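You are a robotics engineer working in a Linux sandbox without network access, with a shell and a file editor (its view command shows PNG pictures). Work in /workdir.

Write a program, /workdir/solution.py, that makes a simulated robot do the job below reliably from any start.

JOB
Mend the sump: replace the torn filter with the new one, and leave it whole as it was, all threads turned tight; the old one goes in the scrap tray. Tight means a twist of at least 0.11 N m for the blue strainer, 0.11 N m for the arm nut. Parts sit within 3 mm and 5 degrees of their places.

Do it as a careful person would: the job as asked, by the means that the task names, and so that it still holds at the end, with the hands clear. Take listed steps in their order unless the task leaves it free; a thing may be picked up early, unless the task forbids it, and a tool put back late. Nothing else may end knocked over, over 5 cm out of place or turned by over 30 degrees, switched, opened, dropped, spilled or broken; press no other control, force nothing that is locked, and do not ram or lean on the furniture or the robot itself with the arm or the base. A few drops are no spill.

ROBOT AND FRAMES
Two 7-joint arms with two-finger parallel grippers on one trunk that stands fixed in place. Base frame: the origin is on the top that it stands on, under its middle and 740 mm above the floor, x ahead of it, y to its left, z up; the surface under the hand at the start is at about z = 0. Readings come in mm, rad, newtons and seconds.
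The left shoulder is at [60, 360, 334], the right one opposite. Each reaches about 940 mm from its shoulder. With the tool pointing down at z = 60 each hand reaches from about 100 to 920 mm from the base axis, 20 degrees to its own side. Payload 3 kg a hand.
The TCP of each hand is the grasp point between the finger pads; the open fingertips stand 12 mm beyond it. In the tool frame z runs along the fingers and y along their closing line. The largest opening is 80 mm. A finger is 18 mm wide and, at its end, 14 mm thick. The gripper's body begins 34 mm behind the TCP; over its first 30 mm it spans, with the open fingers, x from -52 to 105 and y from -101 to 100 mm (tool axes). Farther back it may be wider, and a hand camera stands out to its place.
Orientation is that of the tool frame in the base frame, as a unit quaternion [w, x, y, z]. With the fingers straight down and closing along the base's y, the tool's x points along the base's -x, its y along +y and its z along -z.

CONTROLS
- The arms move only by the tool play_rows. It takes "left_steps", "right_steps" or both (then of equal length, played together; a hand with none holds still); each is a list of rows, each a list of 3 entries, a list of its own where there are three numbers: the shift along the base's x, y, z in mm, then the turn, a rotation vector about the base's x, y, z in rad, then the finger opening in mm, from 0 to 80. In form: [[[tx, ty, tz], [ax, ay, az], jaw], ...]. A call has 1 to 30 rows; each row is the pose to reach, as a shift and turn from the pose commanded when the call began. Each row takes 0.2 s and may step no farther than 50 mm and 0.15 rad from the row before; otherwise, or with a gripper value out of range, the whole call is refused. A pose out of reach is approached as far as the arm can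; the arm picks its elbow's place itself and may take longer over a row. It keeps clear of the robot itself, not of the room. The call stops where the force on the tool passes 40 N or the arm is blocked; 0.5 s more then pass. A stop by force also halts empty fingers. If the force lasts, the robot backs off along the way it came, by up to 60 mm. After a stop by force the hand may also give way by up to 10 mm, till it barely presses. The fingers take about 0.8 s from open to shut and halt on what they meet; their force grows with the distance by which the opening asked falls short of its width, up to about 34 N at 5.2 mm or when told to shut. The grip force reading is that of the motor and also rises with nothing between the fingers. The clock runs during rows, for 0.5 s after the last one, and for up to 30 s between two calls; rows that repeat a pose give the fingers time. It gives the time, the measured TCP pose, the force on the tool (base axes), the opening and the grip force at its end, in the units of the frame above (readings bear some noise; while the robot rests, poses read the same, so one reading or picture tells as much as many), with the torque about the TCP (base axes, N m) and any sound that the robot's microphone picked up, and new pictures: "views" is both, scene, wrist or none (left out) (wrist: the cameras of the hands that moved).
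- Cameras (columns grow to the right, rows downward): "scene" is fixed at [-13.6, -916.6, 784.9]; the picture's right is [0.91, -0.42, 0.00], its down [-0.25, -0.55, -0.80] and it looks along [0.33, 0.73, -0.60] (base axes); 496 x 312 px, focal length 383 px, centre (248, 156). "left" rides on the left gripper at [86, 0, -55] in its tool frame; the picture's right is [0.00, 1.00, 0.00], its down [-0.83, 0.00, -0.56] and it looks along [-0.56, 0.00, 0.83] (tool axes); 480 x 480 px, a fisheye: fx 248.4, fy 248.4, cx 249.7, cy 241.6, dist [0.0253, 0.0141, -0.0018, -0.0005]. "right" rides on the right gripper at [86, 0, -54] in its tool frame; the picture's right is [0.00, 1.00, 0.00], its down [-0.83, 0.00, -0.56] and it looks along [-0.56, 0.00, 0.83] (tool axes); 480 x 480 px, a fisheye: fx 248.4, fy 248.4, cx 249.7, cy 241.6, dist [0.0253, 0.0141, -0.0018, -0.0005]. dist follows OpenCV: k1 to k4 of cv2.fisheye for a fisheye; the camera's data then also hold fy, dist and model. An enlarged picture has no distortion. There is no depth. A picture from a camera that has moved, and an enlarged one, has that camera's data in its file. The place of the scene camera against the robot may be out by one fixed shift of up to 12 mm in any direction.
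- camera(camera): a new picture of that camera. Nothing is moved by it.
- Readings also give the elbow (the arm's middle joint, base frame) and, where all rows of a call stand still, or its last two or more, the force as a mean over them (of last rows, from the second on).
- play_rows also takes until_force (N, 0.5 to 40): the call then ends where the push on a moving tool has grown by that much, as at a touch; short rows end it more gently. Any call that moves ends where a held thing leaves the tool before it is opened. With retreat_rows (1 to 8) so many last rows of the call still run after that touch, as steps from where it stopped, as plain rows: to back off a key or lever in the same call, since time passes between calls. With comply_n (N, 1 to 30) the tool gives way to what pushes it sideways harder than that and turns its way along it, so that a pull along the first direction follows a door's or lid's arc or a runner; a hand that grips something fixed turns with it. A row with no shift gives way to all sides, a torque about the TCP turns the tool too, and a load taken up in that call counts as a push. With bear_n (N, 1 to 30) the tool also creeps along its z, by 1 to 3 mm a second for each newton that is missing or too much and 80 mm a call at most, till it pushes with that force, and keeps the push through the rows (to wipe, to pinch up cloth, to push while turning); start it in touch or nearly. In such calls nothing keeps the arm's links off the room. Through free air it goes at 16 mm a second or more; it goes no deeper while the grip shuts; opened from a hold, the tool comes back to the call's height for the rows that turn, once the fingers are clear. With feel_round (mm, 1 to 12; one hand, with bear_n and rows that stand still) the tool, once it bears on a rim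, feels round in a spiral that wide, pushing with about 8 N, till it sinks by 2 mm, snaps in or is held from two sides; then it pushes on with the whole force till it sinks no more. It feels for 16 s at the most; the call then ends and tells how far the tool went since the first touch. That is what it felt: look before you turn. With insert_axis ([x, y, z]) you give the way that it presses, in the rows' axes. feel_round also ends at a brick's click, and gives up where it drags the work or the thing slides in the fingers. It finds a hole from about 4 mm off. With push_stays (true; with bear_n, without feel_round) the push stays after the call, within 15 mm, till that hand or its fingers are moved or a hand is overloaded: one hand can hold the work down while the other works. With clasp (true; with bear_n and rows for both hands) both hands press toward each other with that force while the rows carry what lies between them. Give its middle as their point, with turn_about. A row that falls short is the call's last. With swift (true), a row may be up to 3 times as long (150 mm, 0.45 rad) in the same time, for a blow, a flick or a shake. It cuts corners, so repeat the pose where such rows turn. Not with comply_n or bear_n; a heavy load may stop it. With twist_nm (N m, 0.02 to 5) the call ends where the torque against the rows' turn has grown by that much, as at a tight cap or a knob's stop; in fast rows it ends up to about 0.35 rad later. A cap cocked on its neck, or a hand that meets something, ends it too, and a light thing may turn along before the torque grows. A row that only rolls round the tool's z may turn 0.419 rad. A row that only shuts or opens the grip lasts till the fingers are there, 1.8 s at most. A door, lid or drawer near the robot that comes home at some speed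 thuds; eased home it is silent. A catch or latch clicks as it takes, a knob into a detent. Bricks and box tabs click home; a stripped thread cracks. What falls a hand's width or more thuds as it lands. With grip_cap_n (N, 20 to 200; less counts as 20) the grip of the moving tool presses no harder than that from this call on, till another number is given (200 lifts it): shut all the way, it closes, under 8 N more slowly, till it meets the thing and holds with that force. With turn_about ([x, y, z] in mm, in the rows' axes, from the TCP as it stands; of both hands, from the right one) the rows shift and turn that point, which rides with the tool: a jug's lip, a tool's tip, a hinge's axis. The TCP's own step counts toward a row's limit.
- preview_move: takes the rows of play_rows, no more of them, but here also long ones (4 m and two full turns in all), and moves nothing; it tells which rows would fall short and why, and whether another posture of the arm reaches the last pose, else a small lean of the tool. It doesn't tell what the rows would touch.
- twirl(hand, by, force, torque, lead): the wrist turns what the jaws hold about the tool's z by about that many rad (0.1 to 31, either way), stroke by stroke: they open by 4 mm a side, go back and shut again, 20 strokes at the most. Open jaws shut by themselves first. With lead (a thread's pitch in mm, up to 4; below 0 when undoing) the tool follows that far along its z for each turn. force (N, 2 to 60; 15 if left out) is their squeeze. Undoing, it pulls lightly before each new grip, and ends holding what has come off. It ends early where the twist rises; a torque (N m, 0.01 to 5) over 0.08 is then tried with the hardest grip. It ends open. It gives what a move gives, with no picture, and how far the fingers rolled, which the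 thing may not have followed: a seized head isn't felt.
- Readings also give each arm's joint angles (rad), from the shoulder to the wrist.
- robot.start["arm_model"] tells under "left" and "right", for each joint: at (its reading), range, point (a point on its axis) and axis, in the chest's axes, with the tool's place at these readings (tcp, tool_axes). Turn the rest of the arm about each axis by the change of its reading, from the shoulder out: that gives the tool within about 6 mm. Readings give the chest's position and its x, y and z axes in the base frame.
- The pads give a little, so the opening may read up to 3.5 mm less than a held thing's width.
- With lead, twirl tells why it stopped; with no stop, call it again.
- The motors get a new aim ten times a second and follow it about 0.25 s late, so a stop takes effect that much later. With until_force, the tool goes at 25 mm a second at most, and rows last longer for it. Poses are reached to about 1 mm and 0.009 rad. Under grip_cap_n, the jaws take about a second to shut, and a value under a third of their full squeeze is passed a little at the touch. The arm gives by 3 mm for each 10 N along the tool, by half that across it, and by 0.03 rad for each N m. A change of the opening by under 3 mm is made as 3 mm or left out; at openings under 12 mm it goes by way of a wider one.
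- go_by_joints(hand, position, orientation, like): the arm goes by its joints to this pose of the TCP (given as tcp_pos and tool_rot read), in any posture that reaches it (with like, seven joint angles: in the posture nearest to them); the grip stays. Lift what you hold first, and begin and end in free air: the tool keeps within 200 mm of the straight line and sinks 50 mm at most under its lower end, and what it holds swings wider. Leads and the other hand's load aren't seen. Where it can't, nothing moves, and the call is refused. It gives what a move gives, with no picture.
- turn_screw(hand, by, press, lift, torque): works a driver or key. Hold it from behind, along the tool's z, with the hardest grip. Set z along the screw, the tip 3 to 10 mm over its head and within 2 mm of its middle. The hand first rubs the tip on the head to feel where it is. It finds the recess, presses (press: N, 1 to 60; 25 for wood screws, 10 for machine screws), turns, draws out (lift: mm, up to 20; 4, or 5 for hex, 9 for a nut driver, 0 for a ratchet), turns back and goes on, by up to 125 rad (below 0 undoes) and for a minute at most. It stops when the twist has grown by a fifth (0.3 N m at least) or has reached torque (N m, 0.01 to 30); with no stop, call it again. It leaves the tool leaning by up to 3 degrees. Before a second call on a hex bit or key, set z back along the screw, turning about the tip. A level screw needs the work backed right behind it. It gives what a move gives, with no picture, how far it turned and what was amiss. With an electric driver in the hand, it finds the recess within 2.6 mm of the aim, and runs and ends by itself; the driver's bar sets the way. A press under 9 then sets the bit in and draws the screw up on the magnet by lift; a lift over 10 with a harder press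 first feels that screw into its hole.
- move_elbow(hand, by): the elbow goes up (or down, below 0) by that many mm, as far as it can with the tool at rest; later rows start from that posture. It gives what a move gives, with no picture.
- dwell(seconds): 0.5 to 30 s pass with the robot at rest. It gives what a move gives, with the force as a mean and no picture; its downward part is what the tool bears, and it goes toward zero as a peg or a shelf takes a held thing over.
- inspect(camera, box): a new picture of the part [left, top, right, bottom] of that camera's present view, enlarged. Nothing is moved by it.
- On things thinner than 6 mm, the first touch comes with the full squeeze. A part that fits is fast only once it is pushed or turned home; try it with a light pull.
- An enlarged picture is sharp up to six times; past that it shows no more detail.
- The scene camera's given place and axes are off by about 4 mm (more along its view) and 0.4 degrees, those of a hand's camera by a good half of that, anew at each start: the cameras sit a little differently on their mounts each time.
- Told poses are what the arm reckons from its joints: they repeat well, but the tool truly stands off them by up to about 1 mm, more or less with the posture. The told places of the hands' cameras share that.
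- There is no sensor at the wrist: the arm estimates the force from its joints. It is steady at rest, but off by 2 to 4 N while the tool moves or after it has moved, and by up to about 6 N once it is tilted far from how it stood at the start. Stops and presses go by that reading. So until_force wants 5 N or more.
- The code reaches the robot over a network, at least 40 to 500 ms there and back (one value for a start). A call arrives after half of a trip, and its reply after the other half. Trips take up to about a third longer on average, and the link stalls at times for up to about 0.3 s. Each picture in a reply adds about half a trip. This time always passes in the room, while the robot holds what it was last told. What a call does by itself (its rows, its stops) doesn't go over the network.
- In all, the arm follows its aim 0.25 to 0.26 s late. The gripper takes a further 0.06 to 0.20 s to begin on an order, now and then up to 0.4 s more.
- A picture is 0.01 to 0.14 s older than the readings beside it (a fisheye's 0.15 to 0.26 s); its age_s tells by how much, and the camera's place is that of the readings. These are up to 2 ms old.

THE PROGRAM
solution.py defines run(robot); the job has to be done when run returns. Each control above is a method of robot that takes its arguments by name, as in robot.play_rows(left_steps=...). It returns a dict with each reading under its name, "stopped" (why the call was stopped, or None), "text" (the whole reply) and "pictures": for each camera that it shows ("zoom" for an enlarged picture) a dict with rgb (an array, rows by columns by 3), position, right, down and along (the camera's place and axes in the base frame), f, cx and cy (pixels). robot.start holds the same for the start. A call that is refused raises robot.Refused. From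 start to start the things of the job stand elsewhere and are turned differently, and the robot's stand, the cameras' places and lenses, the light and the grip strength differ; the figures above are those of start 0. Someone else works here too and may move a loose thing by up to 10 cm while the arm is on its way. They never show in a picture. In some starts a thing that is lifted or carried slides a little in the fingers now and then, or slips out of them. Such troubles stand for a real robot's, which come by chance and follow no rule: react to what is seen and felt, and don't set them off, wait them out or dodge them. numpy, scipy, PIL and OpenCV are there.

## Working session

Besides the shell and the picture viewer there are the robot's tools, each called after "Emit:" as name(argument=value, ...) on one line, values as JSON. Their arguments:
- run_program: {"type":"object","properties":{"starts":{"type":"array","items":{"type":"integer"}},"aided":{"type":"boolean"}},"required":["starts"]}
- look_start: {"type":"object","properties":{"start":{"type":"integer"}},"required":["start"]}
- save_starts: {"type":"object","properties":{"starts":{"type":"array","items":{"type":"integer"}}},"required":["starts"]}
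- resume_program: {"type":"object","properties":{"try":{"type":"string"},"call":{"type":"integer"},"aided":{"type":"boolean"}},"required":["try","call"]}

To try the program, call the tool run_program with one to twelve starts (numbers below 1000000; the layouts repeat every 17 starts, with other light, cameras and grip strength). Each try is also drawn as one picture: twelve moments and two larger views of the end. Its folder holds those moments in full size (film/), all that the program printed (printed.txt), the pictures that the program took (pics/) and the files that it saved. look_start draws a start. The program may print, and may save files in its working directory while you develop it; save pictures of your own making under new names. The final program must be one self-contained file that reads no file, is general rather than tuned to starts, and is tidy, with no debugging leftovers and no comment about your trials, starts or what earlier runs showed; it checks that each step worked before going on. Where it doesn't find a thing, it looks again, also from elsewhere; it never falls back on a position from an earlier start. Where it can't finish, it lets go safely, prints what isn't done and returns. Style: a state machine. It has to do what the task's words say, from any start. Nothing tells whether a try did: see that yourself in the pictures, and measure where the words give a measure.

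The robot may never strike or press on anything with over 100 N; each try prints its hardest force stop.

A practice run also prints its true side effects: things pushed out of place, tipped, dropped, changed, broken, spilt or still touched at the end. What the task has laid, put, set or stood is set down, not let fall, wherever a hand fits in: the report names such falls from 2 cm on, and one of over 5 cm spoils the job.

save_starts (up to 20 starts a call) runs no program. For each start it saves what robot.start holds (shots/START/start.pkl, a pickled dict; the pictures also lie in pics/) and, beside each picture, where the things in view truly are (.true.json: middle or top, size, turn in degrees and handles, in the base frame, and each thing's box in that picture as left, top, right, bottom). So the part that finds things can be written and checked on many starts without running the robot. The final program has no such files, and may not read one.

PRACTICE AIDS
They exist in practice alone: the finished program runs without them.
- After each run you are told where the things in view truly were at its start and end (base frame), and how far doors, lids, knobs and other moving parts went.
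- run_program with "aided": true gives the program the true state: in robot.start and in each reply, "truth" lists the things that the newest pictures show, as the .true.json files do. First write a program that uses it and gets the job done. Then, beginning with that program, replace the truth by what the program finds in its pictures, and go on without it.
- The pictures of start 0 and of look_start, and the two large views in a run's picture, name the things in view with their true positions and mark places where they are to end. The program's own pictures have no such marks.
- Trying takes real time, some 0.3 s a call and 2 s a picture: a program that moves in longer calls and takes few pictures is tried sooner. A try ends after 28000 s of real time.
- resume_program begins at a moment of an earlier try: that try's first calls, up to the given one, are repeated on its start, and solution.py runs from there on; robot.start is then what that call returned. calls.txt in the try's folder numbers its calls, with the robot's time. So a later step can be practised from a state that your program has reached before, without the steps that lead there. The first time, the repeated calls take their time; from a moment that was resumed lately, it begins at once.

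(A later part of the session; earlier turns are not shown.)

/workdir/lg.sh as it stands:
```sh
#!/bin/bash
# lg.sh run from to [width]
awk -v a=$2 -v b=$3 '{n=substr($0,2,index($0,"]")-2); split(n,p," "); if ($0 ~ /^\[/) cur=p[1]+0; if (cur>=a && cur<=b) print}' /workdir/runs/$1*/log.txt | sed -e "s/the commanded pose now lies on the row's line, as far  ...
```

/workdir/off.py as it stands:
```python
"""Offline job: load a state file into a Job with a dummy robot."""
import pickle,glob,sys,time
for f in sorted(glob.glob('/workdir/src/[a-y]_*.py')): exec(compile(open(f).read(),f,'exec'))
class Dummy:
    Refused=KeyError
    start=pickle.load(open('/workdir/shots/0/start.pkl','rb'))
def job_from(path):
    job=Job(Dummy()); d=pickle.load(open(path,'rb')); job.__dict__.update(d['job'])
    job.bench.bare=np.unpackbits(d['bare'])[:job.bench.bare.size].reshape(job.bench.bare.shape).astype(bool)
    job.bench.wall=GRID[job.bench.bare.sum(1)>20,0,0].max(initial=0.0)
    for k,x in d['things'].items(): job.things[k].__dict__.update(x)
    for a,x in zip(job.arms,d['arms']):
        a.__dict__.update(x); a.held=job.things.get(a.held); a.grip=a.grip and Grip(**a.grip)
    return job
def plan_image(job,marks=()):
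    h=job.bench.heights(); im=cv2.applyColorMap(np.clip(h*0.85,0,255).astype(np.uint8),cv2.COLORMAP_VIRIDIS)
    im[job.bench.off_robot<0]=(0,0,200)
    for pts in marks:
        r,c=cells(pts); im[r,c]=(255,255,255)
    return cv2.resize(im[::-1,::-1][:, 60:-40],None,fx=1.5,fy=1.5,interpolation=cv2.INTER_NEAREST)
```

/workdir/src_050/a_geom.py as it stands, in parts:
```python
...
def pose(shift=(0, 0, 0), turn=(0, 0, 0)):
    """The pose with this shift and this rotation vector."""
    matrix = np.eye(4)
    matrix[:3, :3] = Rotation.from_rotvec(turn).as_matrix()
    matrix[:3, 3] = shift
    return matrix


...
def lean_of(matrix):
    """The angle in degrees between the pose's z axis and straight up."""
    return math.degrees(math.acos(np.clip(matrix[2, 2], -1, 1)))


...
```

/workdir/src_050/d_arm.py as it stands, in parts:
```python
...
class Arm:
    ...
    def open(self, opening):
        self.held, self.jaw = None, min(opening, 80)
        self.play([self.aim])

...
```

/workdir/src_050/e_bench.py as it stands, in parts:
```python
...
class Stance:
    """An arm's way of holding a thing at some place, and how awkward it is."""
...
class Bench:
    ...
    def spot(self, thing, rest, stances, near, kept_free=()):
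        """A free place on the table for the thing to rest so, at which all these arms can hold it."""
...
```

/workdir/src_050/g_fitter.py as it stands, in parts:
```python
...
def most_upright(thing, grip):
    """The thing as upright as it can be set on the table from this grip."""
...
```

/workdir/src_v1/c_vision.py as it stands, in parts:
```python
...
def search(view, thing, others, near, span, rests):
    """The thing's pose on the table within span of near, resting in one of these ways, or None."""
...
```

View /workdir/t.png

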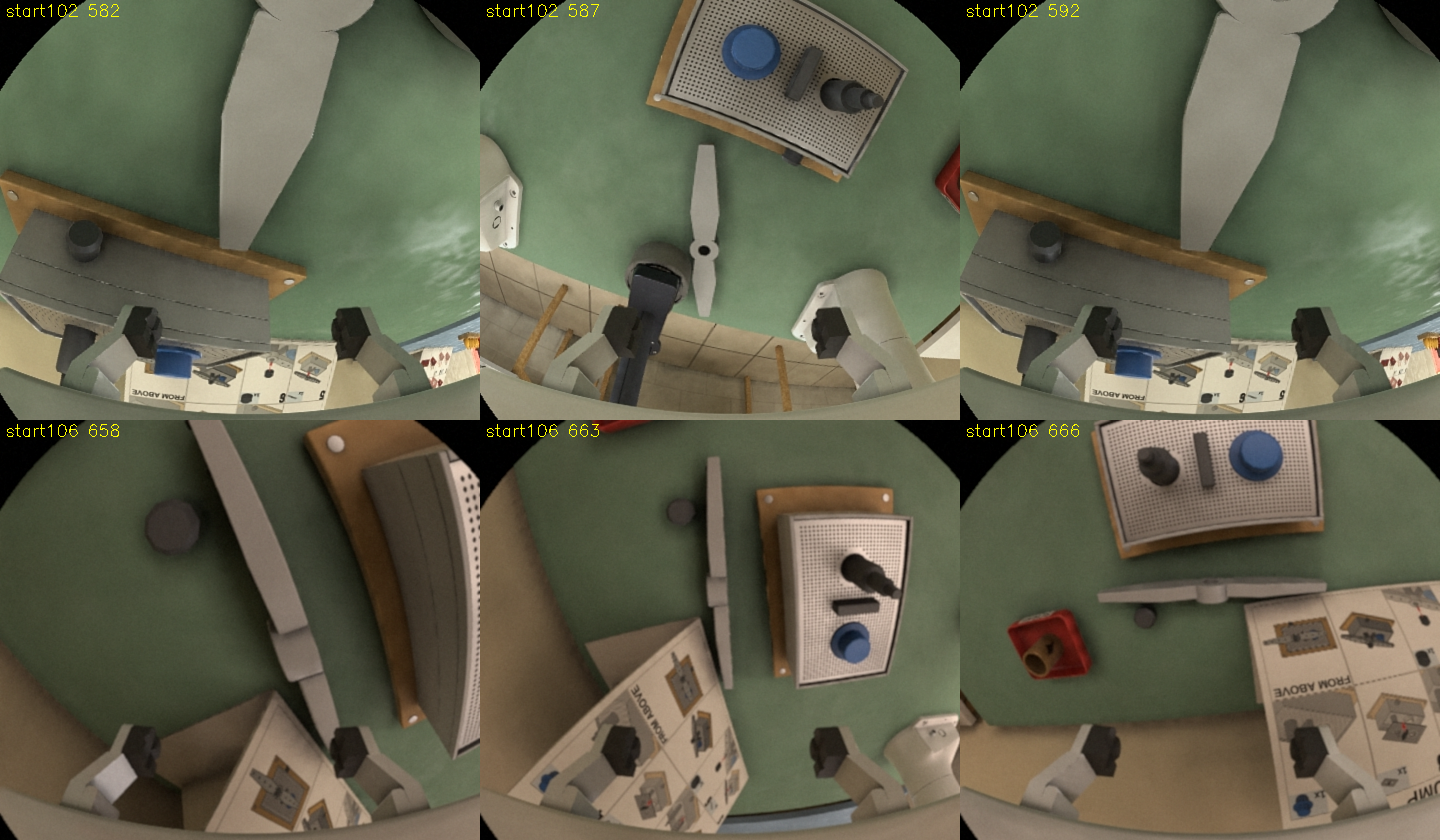

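```bash
cd /workdir && cat > ev_false.py <<'E'
import re,glob,sys,math
import numpy as np
pat=re.compile(r"\[\s*(\d+)\s+[\d.]+\]\s+(locate|examine) \[(?:\., )?([a-z ]+):\(([-\d.]+) ([-\d.]+) ([-\d.]+) y([-\d.]+) l([-\d.]+)\).*-> True .*TRUE \[([-\d.]+), ([-\d.]+), ([-\d.]+)\] y([-\d.]+) t(\w+)")
for f in sorted(glob.glob('runs/0[45]*/log.txt')+glob.glob('runs/03[78]*/log.txt')):
    out=[]
    for l in open(f):
        m=pat.search(l)
        if not m: continue
        n,kind,name=m.group(1,2,3); x,y,z,yaw,lean,tx,ty,tz,tyaw=map(float,m.group(*range(4,13))); tilt=m.group(13); tilt=0 if tilt=='None' else float(tilt)
        d=math.hypot(x-tx,y-ty); dl=abs(lean-tilt) if 'filter' not in name else min(abs(lean-tilt),abs(180-lean-tilt))
        if d>(40 if lean>15 else 12) or dl>25: out.append(f"  {n} {kind} {name} ({x:.0f} {y:.0f} {z:.0f} l{lean:.0f}) true ({tx:.0f} {ty:.0f} {tz:.0f} t{tilt:.0f})")
    if out: print(f,len(out)); print('\n'.join(out[:7]))
E
python3 ev_false.py
```

```text
runs/038_start75/log.txt 11
  221 locate spray arm (197 -76 21 l90) true (188 -70 15 t167)
  286 locate spray arm (199 -72 21 l90) true (188 -70 15 t167)
  289 locate spray arm (198 -69 21 l90) true (188 -70 15 t167)
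  295 examine spray arm (187 -73 27 l142) true (188 -70 15 t167)
  351 locate spray arm (197 -75 21 l90) true (188 -70 15 t167)
  354 locate spray arm (197 -71 21 l90) true (188 -70 15 t167)
  416 locate spray arm (200 -70 21 l90) true (188 -70 15 t167)
runs/038_start77/log.txt 1
  496 locate blue strainer (176 172 13 l67) true (203 165 25 t113)
runs/038_start80/log.txt 3
  453 locate spray arm (229 180 22 l180) true (229 180 11 t0)
  458 locate spray arm (229 180 22 l180) true (229 180 11 t0)
  461 locate spray arm (229 180 22 l180) true (229 180 11 t0)
runs/038_start82/log.txt 1
  257 locate scrap tray (177 -632 0 l0) true (176 -617 14 t0)
runs/041_start86/log.txt 12
  627 locate arm nut (-68 112 21 l180) true (369 -104 140 t0)
  627 examine arm nut (-68 112 21 l180) true (369 -104 140 t0)
  642 locate arm nut (56 -280 15 l90) true (369 -104 140 t0)
  642 examine arm nut (56 -280 15 l90) true (369 -104 140 t0)
  657 locate arm nut (55 -280 15 l90) true (369 -104 140 t0)
  657 examine arm nut (55 -280 15 l90) true (369 -104 140 t0)
  672 locate arm nut (56 -280 15 l90) true (369 -104 140 t0)
runs/041_start87/log.txt 1
  289 locate scrap tray (251 -438 0 l0) true (262 -428 14 t0)
runs/041_start88/log.txt 2
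  154 locate arm nut (53 -278 15 l90) true (326 -71 89 t86)
  154 examine arm nut (53 -278 15 l90) true (326 -71 89 t86)
runs/041_start90/log.txt 10
  157 locate arm nut (513 8 15 l90) true (315 -10 134 t6)
  157 examine arm nut (513 8 15 l90) true (315 -10 134 t6)
  525 examine arm nut (404 -76 -1 l79) true (315 -9 137 t4)
  559 locate arm nut (62 -287 15 l90) true (497 -306 26 t3)
  559 examine arm nut (62 -287 15 l90) true (497 -306 26 t3)
  598 locate arm nut (56 -276 15 l90) true (315 -6 138 t3)
  598 examine arm nut (56 -276 15 l90) true (315 -6 138 t3)
runs/041_start92/log.txt 2
  359 locate steel screen (376 -362 0 l0) true (424 -379 19 t7)
  407 locate blue strainer (651 -194 0 l0) true (663 -191 23 t67)
runs/041_start96/log.txt 3
  138 locate arm nut (651 -127 15 l90) true (657 -123 11 t0)
  138 examine arm nut (651 -127 15 l90) true (657 -123 11 t0)
  225 locate steel screen (405 -103 0 l0) true (319 -50 102 t22)
runs/041_start98/log.txt 6
  261 examine steel screen (376 -195 75 l175) true (658 -273 10 t169)
  317 examine steel screen (371 -200 76 l1) true (658 -273 10 t169)
  340 examine steel screen (367 -204 92 l178) true (658 -273 10 t169)
  352 examine steel screen (367 -200 94 l180) true (658 -273 10 t169)
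  371 examine steel screen (379 -201 78 l176) true (658 -273 10 t169)
  423 examine steel screen (371 -200 76 l2) true (658 -273 10 t169)
runs/047_start88/log.txt 20
  511 locate arm nut (59 -261 15 l90) true (325 -72 88 t86)
  511 examine arm nut (59 -261 15 l90) true (325 -72 88 t86)
  526 locate arm nut (58 -261 15 l90) true (325 -72 88 t86)
  526 examine arm nut (58 -261 15 l90) true (325 -72 88 t86)
  541 locate arm nut (59 -260 15 l90) true (325 -72 88 t86)
  541 examine arm nut (59 -260 15 l90) true (325 -72 88 t86)
  575 locate arm nut (62 261 15 l90) true (325 -72 88 t86)
runs/048_start88/log.txt 16
  495 locate arm nut (-82 -79 15 l90) true (325 -72 88 t86)
  495 examine arm nut (-82 -79 15 l90) true (325 -72 88 t86)
  498 locate arm nut (554 -45 15 l90) true (325 -72 88 t86)
  498 examine arm nut (554 -45 15 l90) true (325 -72 88 t86)
  510 locate arm nut (526 36 15 l90) true (325 -72 88 t86)
  510 examine arm nut (526 36 15 l90) true (325 -72 88 t86)
  534 locate arm nut (557 100 15 l90) true (325 -72 88 t86)
runs/049_start88/log.txt 4
  548 examine arm nut (74 -268 15 l45) true (325 -72 88 t86)
  628 examine arm nut (55 -279 4 l52) true (325 -72 88 t86)
  684 examine arm nut (61 -286 8 l90) true (325 -72 88 t86)
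  751 examine arm nut (324 -72 79 l4) true (325 -72 88 t86)
runs/050_start100/log.txt 3
  260 examine steel screen (375 -52 87 l176) true (453 -177 73 t44)
  335 examine steel screen (374 -56 92 l165) true (453 -177 73 t44)
  350 examine steel screen (375 -49 78 l178) true (453 -177 73 t44)
runs/050_start102/log.txt 8
  378 locate steel screen (541 64 0 l0) true (321 -50 99 t19)
  378 examine steel screen (541 64 0 l0) true (321 -50 99 t19)
  408 locate steel screen (403 -104 0 l0) true (321 -50 99 t19)
  544 locate spray arm (188 -14 22 l180) true (73 -52 11 t180)
  563 locate spray arm (188 -14 22 l180) true (73 -52 11 t180)
  592 locate spray arm (188 -14 22 l180) true (73 -52 11 t180)
  611 locate spray arm (188 -14 22 l180) true (73 -52 11 t180)
runs/050_start105/log.txt 9
  235 examine spray arm (438 -179 34 l94) true (347 -89 98 t44)
  320 locate spray arm (260 -144 21 l90) true (330 -76 94 t94)
  334 locate spray arm (345 11 22 l180) true (330 -76 94 t94)
  368 locate spray arm (238 -165 22 l180) true (330 -76 94 t94)
  387 locate spray arm (260 -144 21 l90) true (330 -76 94 t94)
  423 locate spray arm (262 -165 21 l90) true (329 -74 94 t93)
  436 locate spray arm (343 15 22 l180) true (329 -74 94 t93)
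runs/050_start106/log.txt 1
  220 locate spray arm (399 -192 21 l90) true (403 -149 32 t90)
runs/050_start107/log.txt 10
  165 locate spray arm (304 -175 21 l90) true (364 -130 93 t91)
  171 locate spray arm (333 -207 21 l90) true (364 -130 93 t91)
  199 locate spray arm (355 -208 22 l180) true (364 -130 93 t91)
  211 locate spray arm (275 -216 21 l90) true (364 -130 93 t91)
  228 locate spray arm (374 -180 22 l180) true (364 -130 93 t91)
  325 examine spray arm (347 -124 97 l126) true (345 -121 96 t52)
  396 examine spray arm (347 -123 96 l125) true (345 -121 96 t52)
```

```bash
cd /workdir && grep -E "STATE|PRINT|INJECT|examine \[|insert \[|set_down \[" runs/050_start101/log.txt | cut -c1-200 | grep -v "STATE RECOVER"; ls runs/050_start101 | grep -v pkl
```

```text
[  0    0.0] STATE SURVEY 
[ 37   58.8] STATE TAKE_OFF arm nut
[140  242.6]   set_down [left, (350.0 190.0 0.0 y-0.0 l0.0)] -> None 1.3s
[140  242.6] STATE TAKE_OFF spray arm
[153  273.6] INJECTED DROP spray arm (342.7 -120.6 299.3 y-4.0 l0.0)
[155  278.2] PRINT Trouble: the spray arm slipped in the right hand.
[155  278.2] STATE FIND spray arm
[158  280.4]   examine [spray arm:(383.6 -209.4 21.5 y-58.5 l180.0), (342.7 -120.6 299.3 y-4.0 l0.0)] -> True 1.3s TRUE [382.0, -208.0, 14.0] y-148.0 t171 [-11.0, 39.0]
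[158  280.4] STATE TAKE_OFF blue strainer
[202  367.6]   set_down [left, (370.0 390.0 0.0 y-0.0 l0.0)] -> None 1.9s
[202  367.6] STATE TAKE_OFF steel screen
[224  419.3]   set_down [right, (350.0 -570.0 0.0 y-105.0 l0.0)] -> None 1.0s
[224  419.3] STATE SCRAP torn filter
[245  468.8]   set_down [left, (490.0 -230.0 0.0 y-0.0 l0.0)] -> None 1.2s
[274  519.4]   set_down [right, (468.8 -387.0 4.0 y122.2 l0.0)] -> None 1.0s
[274  519.4] STATE PUT_IN filter
[300  572.8]   set_down [left, (370.0 -310.0 0.0 y-0.0 l0.0)] -> None 1.2s
[314  594.9] INJECTED DROP filter (353.8 -131.7 162.6 y-98.9 l0.2)
[316  599.5] PRINT Trouble: the filter slipped in the left hand.
[316  599.5] STATE FIND filter
[325  615.4]   examine [filter:(345.0 -20.8 73.0 y120.5 l89.7), (353.7 -131.7 162.5 y-98.9 l0.2)] -> True 24.1s TRUE [330.0, 3.0, 73.0] y-148.0 t90 [43.0, 104.0]
[325  615.4] STATE SET_RIGHT filter
[325  615.4] PRINT Trouble: no hand can get at the filter.
[325  615.4] STATE NUDGE filter
[334  658.2] STATE FIND filter
[343  674.9]   examine [filter:(345.0 -23.4 72.8 y120.7 l89.6), (359.8 -45.6 87.8 y120.4 l89.6)] -> True 23.4s TRUE [331.0, 0.0, 73.0] y-149.0 t90 [44.0, 103.0]
[343  674.9] STATE SET_RIGHT filter
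[343  674.9] PRINT Trouble: no hand can get at the filter.
[343  674.9] STATE NUDGE filter
[352  718.7] STATE FIND filter
[361  735.2]   examine [filter:(346.9 -26.7 72.9 y120.7 l89.9), (360.3 -48.8 87.9 y120.3 l89.7)] -> True 24.7s TRUE [332.0, -3.0, 73.0] y-149.0 t90 [44.0, 103.0]
[361  735.2] STATE SET_RIGHT filter
[361  735.2] PRINT Trouble: no hand can get at the filter.
[361  735.2] STATE NUDGE filter
[370  780.0] STATE FIND filter
[379  796.5]   examine [filter:(349.3 -29.8 73.0 y120.6 l89.7), (362.4 -52.2 87.6 y120.6 l90.1)] -> True 23.6s TRUE [335.0, -6.0, 73.0] y-149.0 t90 [44.0, 103.0]
[379  796.5] STATE SET_RIGHT filter
[379  796.5] PRINT Trouble: no hand can get at the filter.
[379  796.5] STATE NUDGE filter
[388  840.7] STATE FIND filter
[397  858.4]   examine [filter:(350.7 -31.7 72.7 y120.8 l90.0), (364.3 -55.1 87.5 y120.4 l89.9)] -> True 23.9s TRUE [336.0, -8.0, 73.0] y-149.0 t90 [44.0, 103.0]
[397  858.4] STATE SET_RIGHT filter
[397  858.4] PRINT Trouble: no hand can get at the filter.
[397  858.4] STATE NUDGE filter
[406  902.8] STATE FIND filter
[415  920.5]   examine [filter:(352.3 -34.0 72.9 y121.0 l89.5), (365.7 -57.1 87.7 y120.3 l90.2)] -> True 23.2s TRUE [338.0, -11.0, 73.0] y-149.0 t90 [44.0, 103.0]
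[415  920.5] STATE SET_RIGHT filter
[415  920.5] PRINT Trouble: no hand can get at the filter.
[415  920.5] STATE NUDGE filter
[424  964.6] STATE FIND filter
[433  982.3]   examine [filter:(353.7 -35.6 72.6 y120.9 l89.7), (367.2 -59.3 87.8 y120.4 l89.8)] -> True 22.6s TRUE [339.0, -12.0, 73.0] y-149.0 t90 [44.0, 103.0]
[433  982.3] STATE SET_RIGHT filter
[433  982.3] PRINT Trouble: no hand can get at the filter.
[433  982.3] STATE NUDGE filter
[442 1026.7] STATE FIND filter
[451 1044.0]   examine [filter:(321.2 10.0 42.9 y-107.3 l50.8), (368.8 -61.3 87.8 y120.2 l89.8)] -> True 24.2s TRUE [321.0, -12.0, 61.0] y172.0 t51 [21.0, 102.0]
[451 1044.0] STATE SET_RIGHT filter
[473 1107.0]   set_down [left, (237.7 170.0 6.6 y155.0 l15.8)] -> None 1.6s
[473 1107.0] STATE PUT_IN filter
[500 1165.4]   set_down [right, (490.0 -230.0 0.0 y-0.0 l0.0)] -> None 1.2s
[521 1208.5]   insert [left] -> None 0.9s
[526 1214.6] STATE PUT_IN steel screen
[545 1252.3] INJECTED DROP steel screen (361.7 -98.2 299.8 y-17.5 l0.1)
[547 1256.9] PRINT Trouble: the steel screen slipped in the right hand.
[547 1256.9] STATE FIND steel screen
[556 1271.0]   examine [steel screen:(425.2 -91.1 47.0 y-7.3 l37.8), (361.7 -98.2 299.8 y-17.5 l0.1)] -> True 21.8s TRUE [431.0, -91.0, 56.0] y-97.0 t39 [0.0, 111.0]
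[556 1271.0] STATE SET_RIGHT steel screen
[568 1325.2] PRINT Trouble: the fingers met something on their way down to the steel screen.
[570 1329.6] STATE FIND steel screen
[580 1349.3]   examine [steel screen:(424.9 -89.9 46.7 y-7.9 l37.6), (424.8 -91.1 47.3 y-7.3 l38.3)] -> True 22.7s TRUE [430.0, -90.0, 55.0] y-98.0 t38 [0.0, 111.0]
[580 1349.3] STATE SET_RIGHT steel screen
[592 1404.6] PRINT Trouble: the fingers met something on their way down to the steel screen.
[594 1408.9] STATE FIND steel screen
[603 1427.5]   examine [steel screen:(426.1 -89.8 46.0 y-7.6 l38.8), (424.7 -89.8 47.2 y-7.8 l38.0)] -> True 23.0s TRUE [431.0, -90.0, 55.0] y-98.0 t38 [0.0, 111.0]
[603 1427.5] STATE SET_RIGHT steel screen
[615 1482.7] PRINT Trouble: the fingers met something on their way down to the steel screen.
[617 1487.0] STATE FIND steel screen
[626 1505.6]   examine [steel screen:(425.5 -89.5 46.5 y-7.9 l37.4), (424.7 -89.8 46.9 y-7.8 l38.2)] -> True 22.1s TRUE [431.0, -90.0, 55.0] y-98.0 t38 [0.0, 110.0]
[626 1505.6] STATE SET_RIGHT steel screen
[638 1559.2] PRINT Trouble: the fingers met something on their way down to the steel screen.
[640 1563.6] STATE FIND steel screen
[649 1581.8]   examine [steel screen:(425.5 -89.2 46.4 y-7.9 l37.3), (425.3 -89.3 46.8 y-7.9 l37.8)] -> True 22.3s TRUE [431.0, -90.0, 55.0] y-98.0 t38 [0.0, 110.0]
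[649 1581.8] STATE SET_RIGHT steel screen
[676 1668.6]   set_down [right, (370.0 -570.0 0.0 y-120.0 l0.0)] -> None 0.8s
[676 1668.6] STATE PUT_IN steel screen
[694 1701.5]   insert [right] -> None 0.5s
[699 1708.1] STATE PUT_IN blue strainer
[722 1754.3]   insert [left] -> None 0.5s
[747 1795.9] PRINT The blue strainer is tight: it bore 0.36 N m.
[752 1802.0] STATE TURN_OVER spray arm
[794 1892.0]   set_down [left, (390.0 470.0 0.0 y-90.0 l0.0)] -> None 1.6s
[794 1892.0] STATE PUT_IN spray arm
[817 1933.7]   set_down [left, (490.0 -230.0 0.0 y-75.0 l0.0)] -> None 1.5s
[838 1979.9]   insert [right] -> None 0.6s
[843 1986.0] STATE PUT_IN arm nut
[860 2015.0]   insert [right] -> None 0.5s
[930 2182.4] PRINT The arm nut is tight: it bore 0.59 N m.
[935 2188.5] STATE CHECK 
[948 2212.7] PRINT The sump is mended.
calls.txt
film
film.png
log.txt
pics
printed.txt
solution.py
```

```bash
cd /workdir && for s in 105 110; do echo == $s; grep -E "STATE|PRINT|INJECT|examine \[|set_down \[|spot \[" runs/050_start$s/log.txt | cut -c1-220 | awk '{k=$0; sub(/^\[[^]]*\]/,"",k); if (c[k]++<2) print}' | tail -22; done
```

```text
== 105
[771 1799.9]   spot [torn filter:None, (-1.8 27.8 31.8 y-68.1 l98.2), [<right None inf>], [400.   0.   0.], [[370.  70.   0.]]] -> (593.2 -514.6 31.8 y-128.1 l98.2) 1.7s
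[775 1799.9]   spot [torn filter:None, (-1.8 27.8 31.8 y-68.1 l98.2), [<right None inf>], [400.   0.   0.], [[370.  70.   0.]]] -> (161.1 -643.6 31.8 y-53.1 l98.2) 1.8s
[779 1799.9]   spot [torn filter:None, (-1.8 27.8 31.8 y-68.1 l98.2), [<right None inf>], [400.   0.   0.], [[370.  70.   0.]]] -> (509.1 -691.6 31.8 y-23.1 l98.2) 1.8s
[783 1799.9]   spot [torn filter:None, (-1.8 27.8 31.8 y-68.1 l98.2), [<right None inf>], [400.   0.   0.], [[370.  70.   0.]]] -> (545.0 -677.6 31.8 y-8.1 l98.2) 1.8s
[787 1799.9]   spot [torn filter:None, (-1.8 27.8 31.8 y-68.1 l98.2), [<right None inf>], [400.   0.   0.], [[370.  70.   0.]]] -> (221.1 -683.6 31.8 y-53.1 l98.2) 1.8s
[791 1799.9]   spot [torn filter:None, (-1.8 27.8 31.8 y-68.1 l98.2), [<right None inf>], [400.   0.   0.], [[370.  70.   0.]]] -> (249.1 -671.6 31.8 y-23.1 l98.2) 1.8s
[795 1799.9]   spot [torn filter:None, (-1.8 27.8 31.8 y-68.1 l98.2), [<right None inf>], [400.   0.   0.], [[370.  70.   0.]]] -> (68.2 -622.2 31.8 y-68.1 l98.2) 1.8s
[799 1799.9]   spot [torn filter:None, (-1.8 27.8 31.8 y-68.1 l98.2), [<right None inf>], [400.   0.   0.], [[370.  70.   0.]]] -> (469.1 -711.6 31.8 y-23.1 l98.2) 1.8s
[803 1799.9]   spot [torn filter:None, (-1.8 27.8 31.8 y-68.1 l98.2), [<right None inf>], [400.   0.   0.], [[370.  70.   0.]]] -> (294.6 -706.8 31.8 y-38.1 l98.2) 1.8s
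[807 1799.9]   spot [torn filter:None, (-1.8 27.8 31.8 y-68.1 l98.2), [<right None inf>], [400.   0.   0.], [[370.  70.   0.]]] -> (181.1 -683.6 31.8 y-53.1 l98.2) 1.8s
[811 1799.9]   spot [torn filter:None, (-1.8 27.8 31.8 y-68.1 l98.2), [<right None inf>], [400.   0.   0.], [[370.  70.   0.]]] -> (108.2 -662.2 31.8 y-68.1 l98.2) 1.8s
[815 1799.9]   spot [torn filter:None, (-1.8 27.8 31.8 y-68.1 l98.2), [<right None inf>], [400.   0.   0.], [[370.  70.   0.]]] -> (155.5 -542.7 31.8 y-83.1 l98.2) 1.8s
[819 1799.9]   spot [torn filter:None, (-1.8 27.8 31.8 y-68.1 l98.2), [<right None inf>], [400.   0.   0.], [[370.  70.   0.]]] -> (189.1 -671.6 31.8 y-23.1 l98.2) 1.8s
[823 1799.9]   spot [torn filter:None, (-1.8 27.8 31.8 y-68.1 l98.2), [<right None inf>], [400.   0.   0.], [[370.  70.   0.]]] -> (133.2 -574.6 31.8 y-128.1 l98.2) 1.8s
[827 1799.9]   spot [torn filter:None, (-1.8 27.8 31.8 y-68.1 l98.2), [<right None inf>], [400.   0.   0.], [[370.  70.   0.]]] -> (75.5 -662.7 31.8 y-83.1 l98.2) 1.8s
[831 1799.9]   spot [torn filter:None, (-1.8 27.8 31.8 y-68.1 l98.2), [<right None inf>], [400.   0.   0.], [[370.  70.   0.]]] -> (442.7 -704.5 31.8 y6.9 l98.2) 1.8s
[835 1799.9]   spot [torn filter:None, (-1.8 27.8 31.8 y-68.1 l98.2), [<right None inf>], [400.   0.   0.], [[370.  70.   0.]]] -> (482.7 -704.5 31.8 y6.9 l98.2) 1.8s
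[839 1799.9]   spot [torn filter:None, (-1.8 27.8 31.8 y-68.1 l98.2), [<right None inf>], [400.   0.   0.], [[370.  70.   0.]]] -> (405.0 -717.6 31.8 y-8.1 l98.2) 1.9s
[843 1799.9]   spot [torn filter:None, (-1.8 27.8 31.8 y-68.1 l98.2), [<right None inf>], [400.   0.   0.], [[370.  70.   0.]]] -> (596.4 -561.1 31.8 y-143.1 l98.2) 1.9s
[847 1799.9]   spot [torn filter:None, (-1.8 27.8 31.8 y-68.1 l98.2), [<right None inf>], [400.   0.   0.], [[370.  70.   0.]]] -> (141.1 -683.6 31.8 y-53.1 l98.2) 1.9s
[851 1799.9] PRINT Giving up: can't free the hands.
[859 1990.5] PRINT Not in place: torn filter, filter, steel screen, blue strainer, spray arm, arm nut
== 110
[282  537.5]   spot [torn filter:None, (4.3 8.6 8.2 y-177.2 l20.0), [<right None inf>], [400.   0.   0.], [[ 510. -150.    0.]]] -> (169.4 159.6 8.2 y-147.2 l20.0) 0.3s
[286  537.5] PRINT Trouble: there is no clear way for the right hand.
[287  541.5]   spot [torn filter:None, (4.3 8.6 8.2 y-177.2 l20.0), [<right None inf>], [400.   0.   0.], [[ 510. -150.    0.]]] -> (129.4 139.6 8.2 y-147.2 l20.0) 0.8s
[291  541.5] PRINT Trouble: there is no clear way for the right hand.
[292  546.0]   spot [torn filter:None, (4.3 8.6 8.2 y-177.2 l20.0), [<right None inf>], [400.   0.   0.], [[ 510. -150.    0.]]] -> (251.9 -440.6 8.2 y-162.2 l20.0) 0.9s
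[303  564.6]   set_down [right, (251.9 -440.6 8.2 y-162.2 l20.0)] -> None 1.2s
[303  564.6] STATE SET_RIGHT torn filter
[315  583.4]   spot [torn filter:None, (-2.5 0.0 2.1 y0.0 l5.0), [<right None inf>], [ 257.6 -462.7   40. ], [[ 510. -150.    0.]]] -> (527.5 -630.0 2.1 y0.0 l5.0) 0.1s
[326  603.8]   set_down [right, (527.5 -630.0 2.1 y0.0 l5.0)] -> None 1.9s
[326  603.8] STATE SCRAP torn filter
[351  641.3]   set_down [right, (405.8 -423.9 4.0 y112.6 l0.0)] -> None 1.1s
[351  641.3] STATE PUT_IN filter
[378  691.2] STATE PUT_IN steel screen
[396  725.8] INJECTED DROP steel screen (375.0 -116.4 162.6 y-14.2 l0.1)
[398  730.1] PRINT Trouble: the steel screen slipped in the right hand.
[399  733.2] STATE FIND steel screen
[408  746.2]   examine [steel screen:(458.2 -123.1 7.8 y3.4 l5.4), (374.9 -116.4 162.5 y-14.2 l0.1)] -> True 25.1s TRUE [460.0, -121.0, 17.0] y-86.0 t6 [0.0, 34.0]
[408  746.2] STATE SET_RIGHT steel screen
[424  805.4] PRINT Trouble: there is no room for the steel screen.
[425  808.2] PRINT Trouble: there is no room for the steel screen.
[428  816.8] PRINT Giving up: can't free the hands.
[436  850.2] PRINT Not in place: steel screen, blue strainer, spray arm, arm nut
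```

```bash
cd /workdir && grep -n "no clear way" runs/050_start105/log.txt | head -2; n=$(grep "didn't come to stand" runs/050_start105/log.txt | tail -1 | sed 's/^\[ *\([0-9]*\).*/\1/'); ./lg.sh 050_start105 $((n-22)) $((n+10)) 260; echo; ./lg.sh 050_start110 408 426 230
```

```text
795:[625 1765.9] PRINT Trouble: there is no clear way for the right hand.
803:[630 1771.6] PRINT Trouble: there is no clear way for the right hand.
[599 1722.4] play r 15 (354.3 -43.3 265.9 y88.9 l0.1) F [-2.0,2.1,1.0] Tz -0.05 o 48.0 J [1.1,-0.3,-0.3,2.5,-0.1,0.9,-0.7] 
[600 1724.2] follow r 2 (354.3 -43.1 266.0 y88.9 l0.1) F [-2.01,2.08,1.18] Tz -0.05 o 72.9 J [1.1,-0.3,-0.3,2.5,-0.1,0.9,-0.7] ['heard: thud']
[600 1724.2] INJECTED DROP torn filter (354.4 -43.0 214.0 y88.9 l0.1)
[601 1726.3] play r 2 (354.3 -43.1 265.9 y88.9 l0.1) F [-2.01,2.05,1.28] Tz -0.05 o 0.0 J [1.1,-0.3,-0.3,2.5,-0.1,0.9,-0.7] 
[602 1729.3] after_slip r 0 {'seconds': 2} (354.3 -43.1 266.0 y88.9 l0.1) F [-2.03,2.09,1.28] Tz -0.05 o 0.0 J [1.1,-0.3,-0.3,2.5,-0.1,0.9,-0.7] 
[602 1729.3] PRINT Trouble: the torn filter slipped in the right hand.
[602 1729.3] STATE RECOVER 
[602 1729.3] STATE FIND torn filter
[604 1731.3] play r 3 (354.5 -43.0 249.9 y92.5 l0.2) F [-2.53,1.72,2.02] Tz 0.06 o 0.0 J [1.1,-0.2,-0.3,2.6,-0.1,0.8,-0.7] 
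[605 1731.3] photo examine<find<work
[605 1731.3] locate [.,torn filter:(353.7 54.3 24.1 y90.3 l90.0),[354.4 -43. 214. ],250,[]] -> True 0.7s TRUE [354.0,85.0,24.0] y-180.0 t90 [-9.0,57.0]
[605 1731.3] locate [.,spray arm:(245.9 -103.4 20.6 y147.5 l90.0),[ 245.9 -103.4 20.6],130,[]] -> False 0.3s TRUE [453.0,-577.0,23.0] y85.0 t90 [3.0,43.0]
[605 1731.3] examine [torn filter:(353.7 54.3 24.1 y90.3 l90.0),(354.4 -43.0 214.0 y88.9 l0.1)] -> True 1.1s TRUE [354.0,85.0,24.0] y-180.0 t90 [-9.0,57.0]
[605 1731.3] STATE SET_RIGHT torn filter
[605 1731.3] plan [torn filter:(353.7 54.3 24.1 y90.3 l90.0),None,False] -> [<right (354.0 81.3 30.0 y112.8 l12.0) 0.96>,None] 0.1s
[607 1735.9] play r 7 (353.5 81.7 139.8 y113.0 l12.2) F [-1.66,-0.67,0.94] Tz -0.02 o 79.6 J [1.1,0.2,-0.2,2.4,0.5,0.5,-1.4] 
[608 1735.9] photo sight<approach<fetch
[608 1735.9] locate [.,spray arm:(245.9 -103.4 20.6 y147.5 l90.0),[ 245.9 -103.4 20.6],130,[]] -> False 0.3s TRUE [453.0,-577.0,23.0] y85.0 t90 [3.0,43.0]
[608 1735.9] locate [.,torn filter:(354.6 54.4 24.1 y90.7 l90.0),[353.7 54.3 24.1],160,[]] -> True 0.9s TRUE [354.0,85.0,24.0] y-180.0 t90 [-9.0,57.0]
[608 1735.9] sight [right,torn filter:(354.6 54.4 24.1 y90.7 l90.0)] -> None 1.2s TRUE [354.0,85.0,24.0] y-180.0 t90 [-9.0,57.0]
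[610 1740.0] play r 5 (354.1 82.1 88.1 y112.9 l12.0) F [-3.47,-1.11,1.38] Tz 0.07 o 79.6 J [1.1,0.4,-0.1,2.3,0.6,0.4,-1.5] 
[611 1740.0] photo sight<approach<fetch
[611 1740.0] locate [.,spray arm:(245.9 -103.4 20.6 y147.5 l90.0),[ 245.9 -103.4 20.6],130,[]] -> False 0.3s TRUE [453.0,-577.0,23.0] y85.0 t90 [3.0,43.0]
[611 1740.0] locate [.,torn filter:(354.5 53.8 24.1 y90.4 l90.0),[354.6 54.4 24.1],160,[]] -> True 0.8s TRUE [354.0,85.0,24.0] y-180.0 t90 [-9.0,57.0]
[611 1740.0] sight [right,torn filter:(354.5 53.8 24.1 y90.4 l90.0)] -> None 1.1s TRUE [354.0,85.0,24.0] y-180.0 t90 [-9.0,57.0]
[612 1743.0] play r 2 (354.6 80.7 69.8 y112.9 l12.0) F [-2.2,-1.2,1.4] Tz -0.1 o 79.6 J [1.1,0.4,-0.1,2.3,0.6,0.4,-1.6] 
[613 1746.4] play r 13 {uf: 7.0} (354.7 81.3 30.6 y112.9 l12.1) F [-1.2,-1.0,-0.1] Tz 0.04 o 79.6 J [1.0,0.5,-0.0,2.3,0.7,0.3,-1.6] 
[614 1748.7] play r 2 (354.5 81.2 30.2 y112.9 l12.0) F [-1.34,-1.09,-0.11] Tz 0.04 o 45.6 J [1.0,0.5,-0.0,2.3,0.7,0.3,-1.6] 
[615 1748.7] photo grasp<fetch<clear_away torn filter believed (354.2 54.2 24.3 y90.4 l90.0) TRUE [351.0,89.0,23.0] y-157.0 t90 [-11.0,58.0]
[616 1751.6] play r 7 {uf: 20} (354.3 81.3 42.2 y112.9 l12.0) F [-1.0,1.2,-3.4] Tz -0.04 o 45.6 J [1.1,0.5,-0.0,2.3,0.7,0.3,-1.6] 
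[616 1751.6] fetch [torn filter:None] -> right 2.9s
[616 1751.6] spot [torn filter:None,(-1.8 27.8 31.8 y-68.1 l98.2),[<right None inf>],[400. 0. 0.],[[370. 70. 0.]]] -> (154.6 173.2 31.8 y-38.1 l98.2) 0.5s
[618 1758.2] play r 23 (174.9 153.3 103.7 y29.9 l55.1) F [-1.93,1.76,2.62] Tz 0.19 o 45.6 J [1.4,0.8,-0.3,1.6,0.7,1.7,0.3] 
[619 1758.2] photo check_grip<set_down<put_aside torn filter believed (154.6 174.0 105.1 y-38.0 l98.2) TRUE [173.0,152.0,93.0] y77.0 t158 [54.0,133.0]
[619 1758.2] locate [.,spray arm:(245.9 -103.4 20.6 y147.5 l90.0),[ 245.9 -103.4 20.6],130,[[.,(154.6 174.0 105.1 y-38.0 l98.2)]]] -> False 0.3s TRUE [453.0,-577.0,23.0] y85.0 t90 [3.0,43.0]
[619 1758.2] seen_in_hand [(154.7 173.3 106.4 y-37.1 l98.5),0.33]
[620 1762.9] play r 28 {uf: 7.0} (174.9 153.3 45.8 y29.9 l55.1) F [-2.6,2.0,5.1] Tz 0.2 o 45.6 J [1.4,0.9,-0.3,1.6,0.7,1.6,0.3] ["row 14: FORCE; "]
[620 1762.9] PRINT Trouble: the torn filter didn't come to stand.
[620 1762.9] STATE RECOVER 
[621 1765.9] play r 10 {uf: 20} (174.4 152.9 70.1 y29.9 l55.1) F [-4.1,2.0,1.3] Tz 0.19 o 45.6 J [1.4,0.8,-0.3,1.6,0.7,1.6,0.3] 
[621 1765.9] spot [torn filter:None,(-1.8 27.8 31.8 y-68.1 l98.2),[<right None inf>],[400. 0. 0.],[[370. 70. 0.]]] -> (545.0 -537.6 31.8 y-8.1 l98.2) 0.8s
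[622 1765.9] preview_move ['right hand would fall short: row 4,5 (row 4: the arm would meet the other arm; short by 51.0 mm and 0.0 rad; another posture of the arm reaches the last pose)']
[623 1765.9] preview_move ['right hand would fall short: row 4,5 (row 4: the arm would meet the other arm; short by 32.0 mm and 0.0 rad; another posture of the arm reaches the last pose)']
[624 1765.9] preview_move ['right hand would fall short: row 4,5 (row 4: the arm would meet the other arm; short by 32.0 mm and 0.0 rad; another posture of the arm reaches the last pose)']
[625 1765.9] preview_move ['right hand would fall short: row 4,5 (row 4: the arm would meet the other arm; short by 51.0 mm and 0.0 rad; another posture of the arm reaches the last pose)']
[625 1765.9] PRINT Trouble: there is no clear way for the right hand.
[625 1765.9] STATE RECOVER 
[626 1771.6] play r 10 {uf: 20} (174.6 152.9 95.6 y29.9 l55.1) F [-3.8,2.8,0.4] Tz 0.1 o 45.6 J [1.4,0.8,-0.3,1.6,0.7,1.7,0.3] 
[626 1771.6] spot [torn filter:None,(-1.8 27.8 31.8 y-68.1 l98.2),[<right None inf>],[400. 0. 0.],[[370. 70. 0.]]] -> (195.5 -542.7 31.8 y-83.1 l98.2) 0.7s
[627 1771.6] preview_move ['right hand would fall short: row 4,5,11 (row 4: the arm would meet the other arm; short by 51.0 mm and 0.0 rad; another posture of the arm reaches the last pose)']
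[628 1771.6] preview_move ['right hand would fall short: row 4,5 (row 4: the arm would meet the other arm; short by 51.0 mm and 0.0 rad; another posture of the arm reaches the last pose)']
[629 1771.6] preview_move ['right hand would fall short: row 3,4 (row 3: the arm would meet the other arm; short by 32.0 mm and 0.0 rad; another posture of the arm reaches the last pose)']
[630 1771.6] preview_move ['right hand would fall short: row 3,4 (row 3: the arm would meet the other arm; short by 32.0 mm and 0.0 rad; another posture of the arm reaches the last pose)']
[630 1771.6] PRINT Trouble: there is no clear way for the right hand.
[630 1771.6] STATE RECOVER 

[408 746.2] photo examine<find<work
[408 746.2] examine [steel screen:(458.2 -123.1 7.8 y3.4 l5.4),(374.9 -116.4 162.5 y-14.2 l0.1)] -> True 25.1s TRUE [460.0,-121.0,17.0] y-86.0 t6 [0.0,34.0]
[408 746.2] STATE SET_RIGHT steel screen
[408 746.2] plan [steel screen:(458.2 -123.1 7.8 y3.4 l5.4),None,False] -> [<left (460.5 -130.5 27.2 y-176.6 l5.4) 0.35>,None] 0.0s
[410 776.7] play r 25 (480.0 -359.9 449.5 y-0.1 l0.1) F [2.96,2.56,-0.26] Tz -0.1 o 0.0 J [0.1,-0.4,-0.0,2.2,-0.0,1.4,0.0] 
[411 781.0] swing r 0 (-117.9 -740.6 450.0 y-115.1 l0.2) F [2.6,2.9,1.3] Tz -0.11 o 0.0 J [-2.1,-0.4,0.0,2.2,0.0,1.4,-0.0] 
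[412 782.9] swing l 0 (479.7 359.7 449.6 y-0.3 l0.2) F [-0.2,0.0,2.5] Tz 0.09 o 61.0 J [0.0,-0.4,0.0,2.2,0.0,1.4,-0.0] 
[414 790.0] play l 30 (460.2 -130.8 154.6 y-176.6 l5.3) F [0.1,1.1,2.0] Tz -0.12 o 31.0 J [0.7,0.5,0.2,1.8,-0.1,0.9,-2.2] 
[415 791.3] play l 3 (460.2 -130.5 137.6 y-176.6 l5.3) F [0.66,0.95,1.97] Tz -0.1 o 31.0 J [0.7,0.5,0.2,1.8,-0.1,0.8,-2.2] 
[416 791.3] photo sight<approach<fetch
[416 791.3] confirm [.,steel screen:(459.1 -120.7 6.2 y3.9 l6.2)] -> True 0.0s TRUE [460.0,-121.0,17.0] y-86.0 t6 [0.0,34.0]
[416 791.3] sight [left,steel screen:(459.1 -120.7 6.2 y3.9 l6.2)] -> None 0.1s TRUE [460.0,-121.0,17.0] y-86.0 t6 [0.0,34.0]
[418 793.8] play l 5 (460.6 -130.8 87.4 y-176.6 l5.3) F [0.26,0.6,1.7] Tz -0.13 o 31.0 J [0.7,0.6,0.2,1.8,-0.1,0.7,-2.2] 
[419 793.8] photo sight<approach<fetch
[419 793.8] confirm [.,steel screen:(459.1 -120.6 6.4 y3.9 l6.1)] -> True 0.0s TRUE [460.0,-121.0,17.0] y-86.0 t6 [0.0,34.0]
[419 793.8] sight [left,steel screen:(459.1 -120.6 6.4 y3.9 l6.1)] -> None 0.1s TRUE [460.0,-121.0,17.0] y-86.0 t6 [0.0,34.0]
[420 795.6] play l 4 (461.3 -127.8 49.8 y-176.1 l6.0) F [0.4,1.6,0.6] Tz -0.04 o 31.0 J [0.7,0.7,0.2,1.8,-0.1,0.7,-2.2] 
[421 798.3] play l 10 {uf: 7.0} (461.9 -128.5 26.0 y-176.1 l6.0) F [1.4,0.4,2.0] Tz -0.16 o 31.0 J [0.7,0.8,0.2,1.8,-0.1,0.7,-2.2] 
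[422 799.8] play l 2 (461.8 -128.5 26.0 y-176.1 l6.0) F [1.49,0.58,1.96] Tz -0.16 o 11.7 J [0.7,0.8,0.2,1.8,-0.1,0.7,-2.2] 
[423 799.8] photo grasp<fetch<clear_away steel screen believed (459.3 -121.0 6.6 y3.9 l6.0) TRUE [460.0,-122.0,17.0] y-86.0 t6 [0.0,34.0]
[423 799.8] seen_in_hand [(459.8 -121.9 6.8 y3.9 l6.0),0.96]
[424 805.4] play l 22 {uf: 20} (461.4 -128.1 108.0 y-176.1 l6.0) F [0.1,1.6,0.8] Tz -0.16 o 11.7 J [0.6,0.6,0.2,1.8,-0.1,0.8,-2.2] 
[424 805.4] fetch [steel screen:None] -> left 1.0s
[424 805.4] PRINT Trouble: there is no room for the steel screen.
[424 805.4] STATE RECOVER 
[425 808.2] play l 10 {uf: 20} (461.9 -128.3 132.7 y-176.1 l6.0) F [-0.2,1.2,-1.7] Tz -0.21 o 11.7 J [0.6,0.6,0.3,1.8,-0.1,0.8,-2.2] 
[425 808.2] PRINT Trouble: there is no room for the steel screen.
[425 808.2] STATE RECOVER 
[426 811.1] play l 10 {uf: 20} (462.1 -127.7 158.1 y-176.1 l6.0) F [1.0,1.0,0.5] Tz -0.33 o 11.7 J [0.6,0.5,0.3,1.8,-0.1,0.9,-2.2] 
[426 811.1] PRINT Trouble: there is no room for the steel screen.
[426 811.1] STATE RECOVER 
```

```bash
cd /workdir && cat > t12.py <<'E'
from off import *
j=job_from('runs/050_start110/state424.pkl'); a=j.arms[1]; print(a.held and a.held.name, {k:(None if t.pose is None else t.pose[:3,3].round()) for k,t in j.things.items()})
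cv2.imwrite('t.png',plan_image(j))
th=a.held; rest=most_upright(th,a.grip); print(lean_of(rest))
for arm in j.arms:
  for kf in (j.kept_free,()):
    try: print(arm.side, j.bench.spot(th,rest,[Stance(arm,a.grip)],a.aim[:3,3],kf)[:3,3])
    except Trouble as e: print(arm.side,e)
E
python3 t12.py
```

```text
steel screen {'arm nut': array([ 430., -251.,    0.]), 'spray arm': array([ 570., -391.,    0.]), 'blue strainer': array([349., 170.,   0.]), 'steel screen': None, 'torn filter': array([ 405., -425.,    4.]), 'filter': array([321., -10.,  12.]), 'scrap tray': array([ 406., -424.,    0.]), 'sump': array([321., -50.,   0.])}
0.0
right [ 410. -610.    0.]
right [ 550. -110.    0.]
left there is no room for the steel screen
left [ 550. -150.    0.]
```

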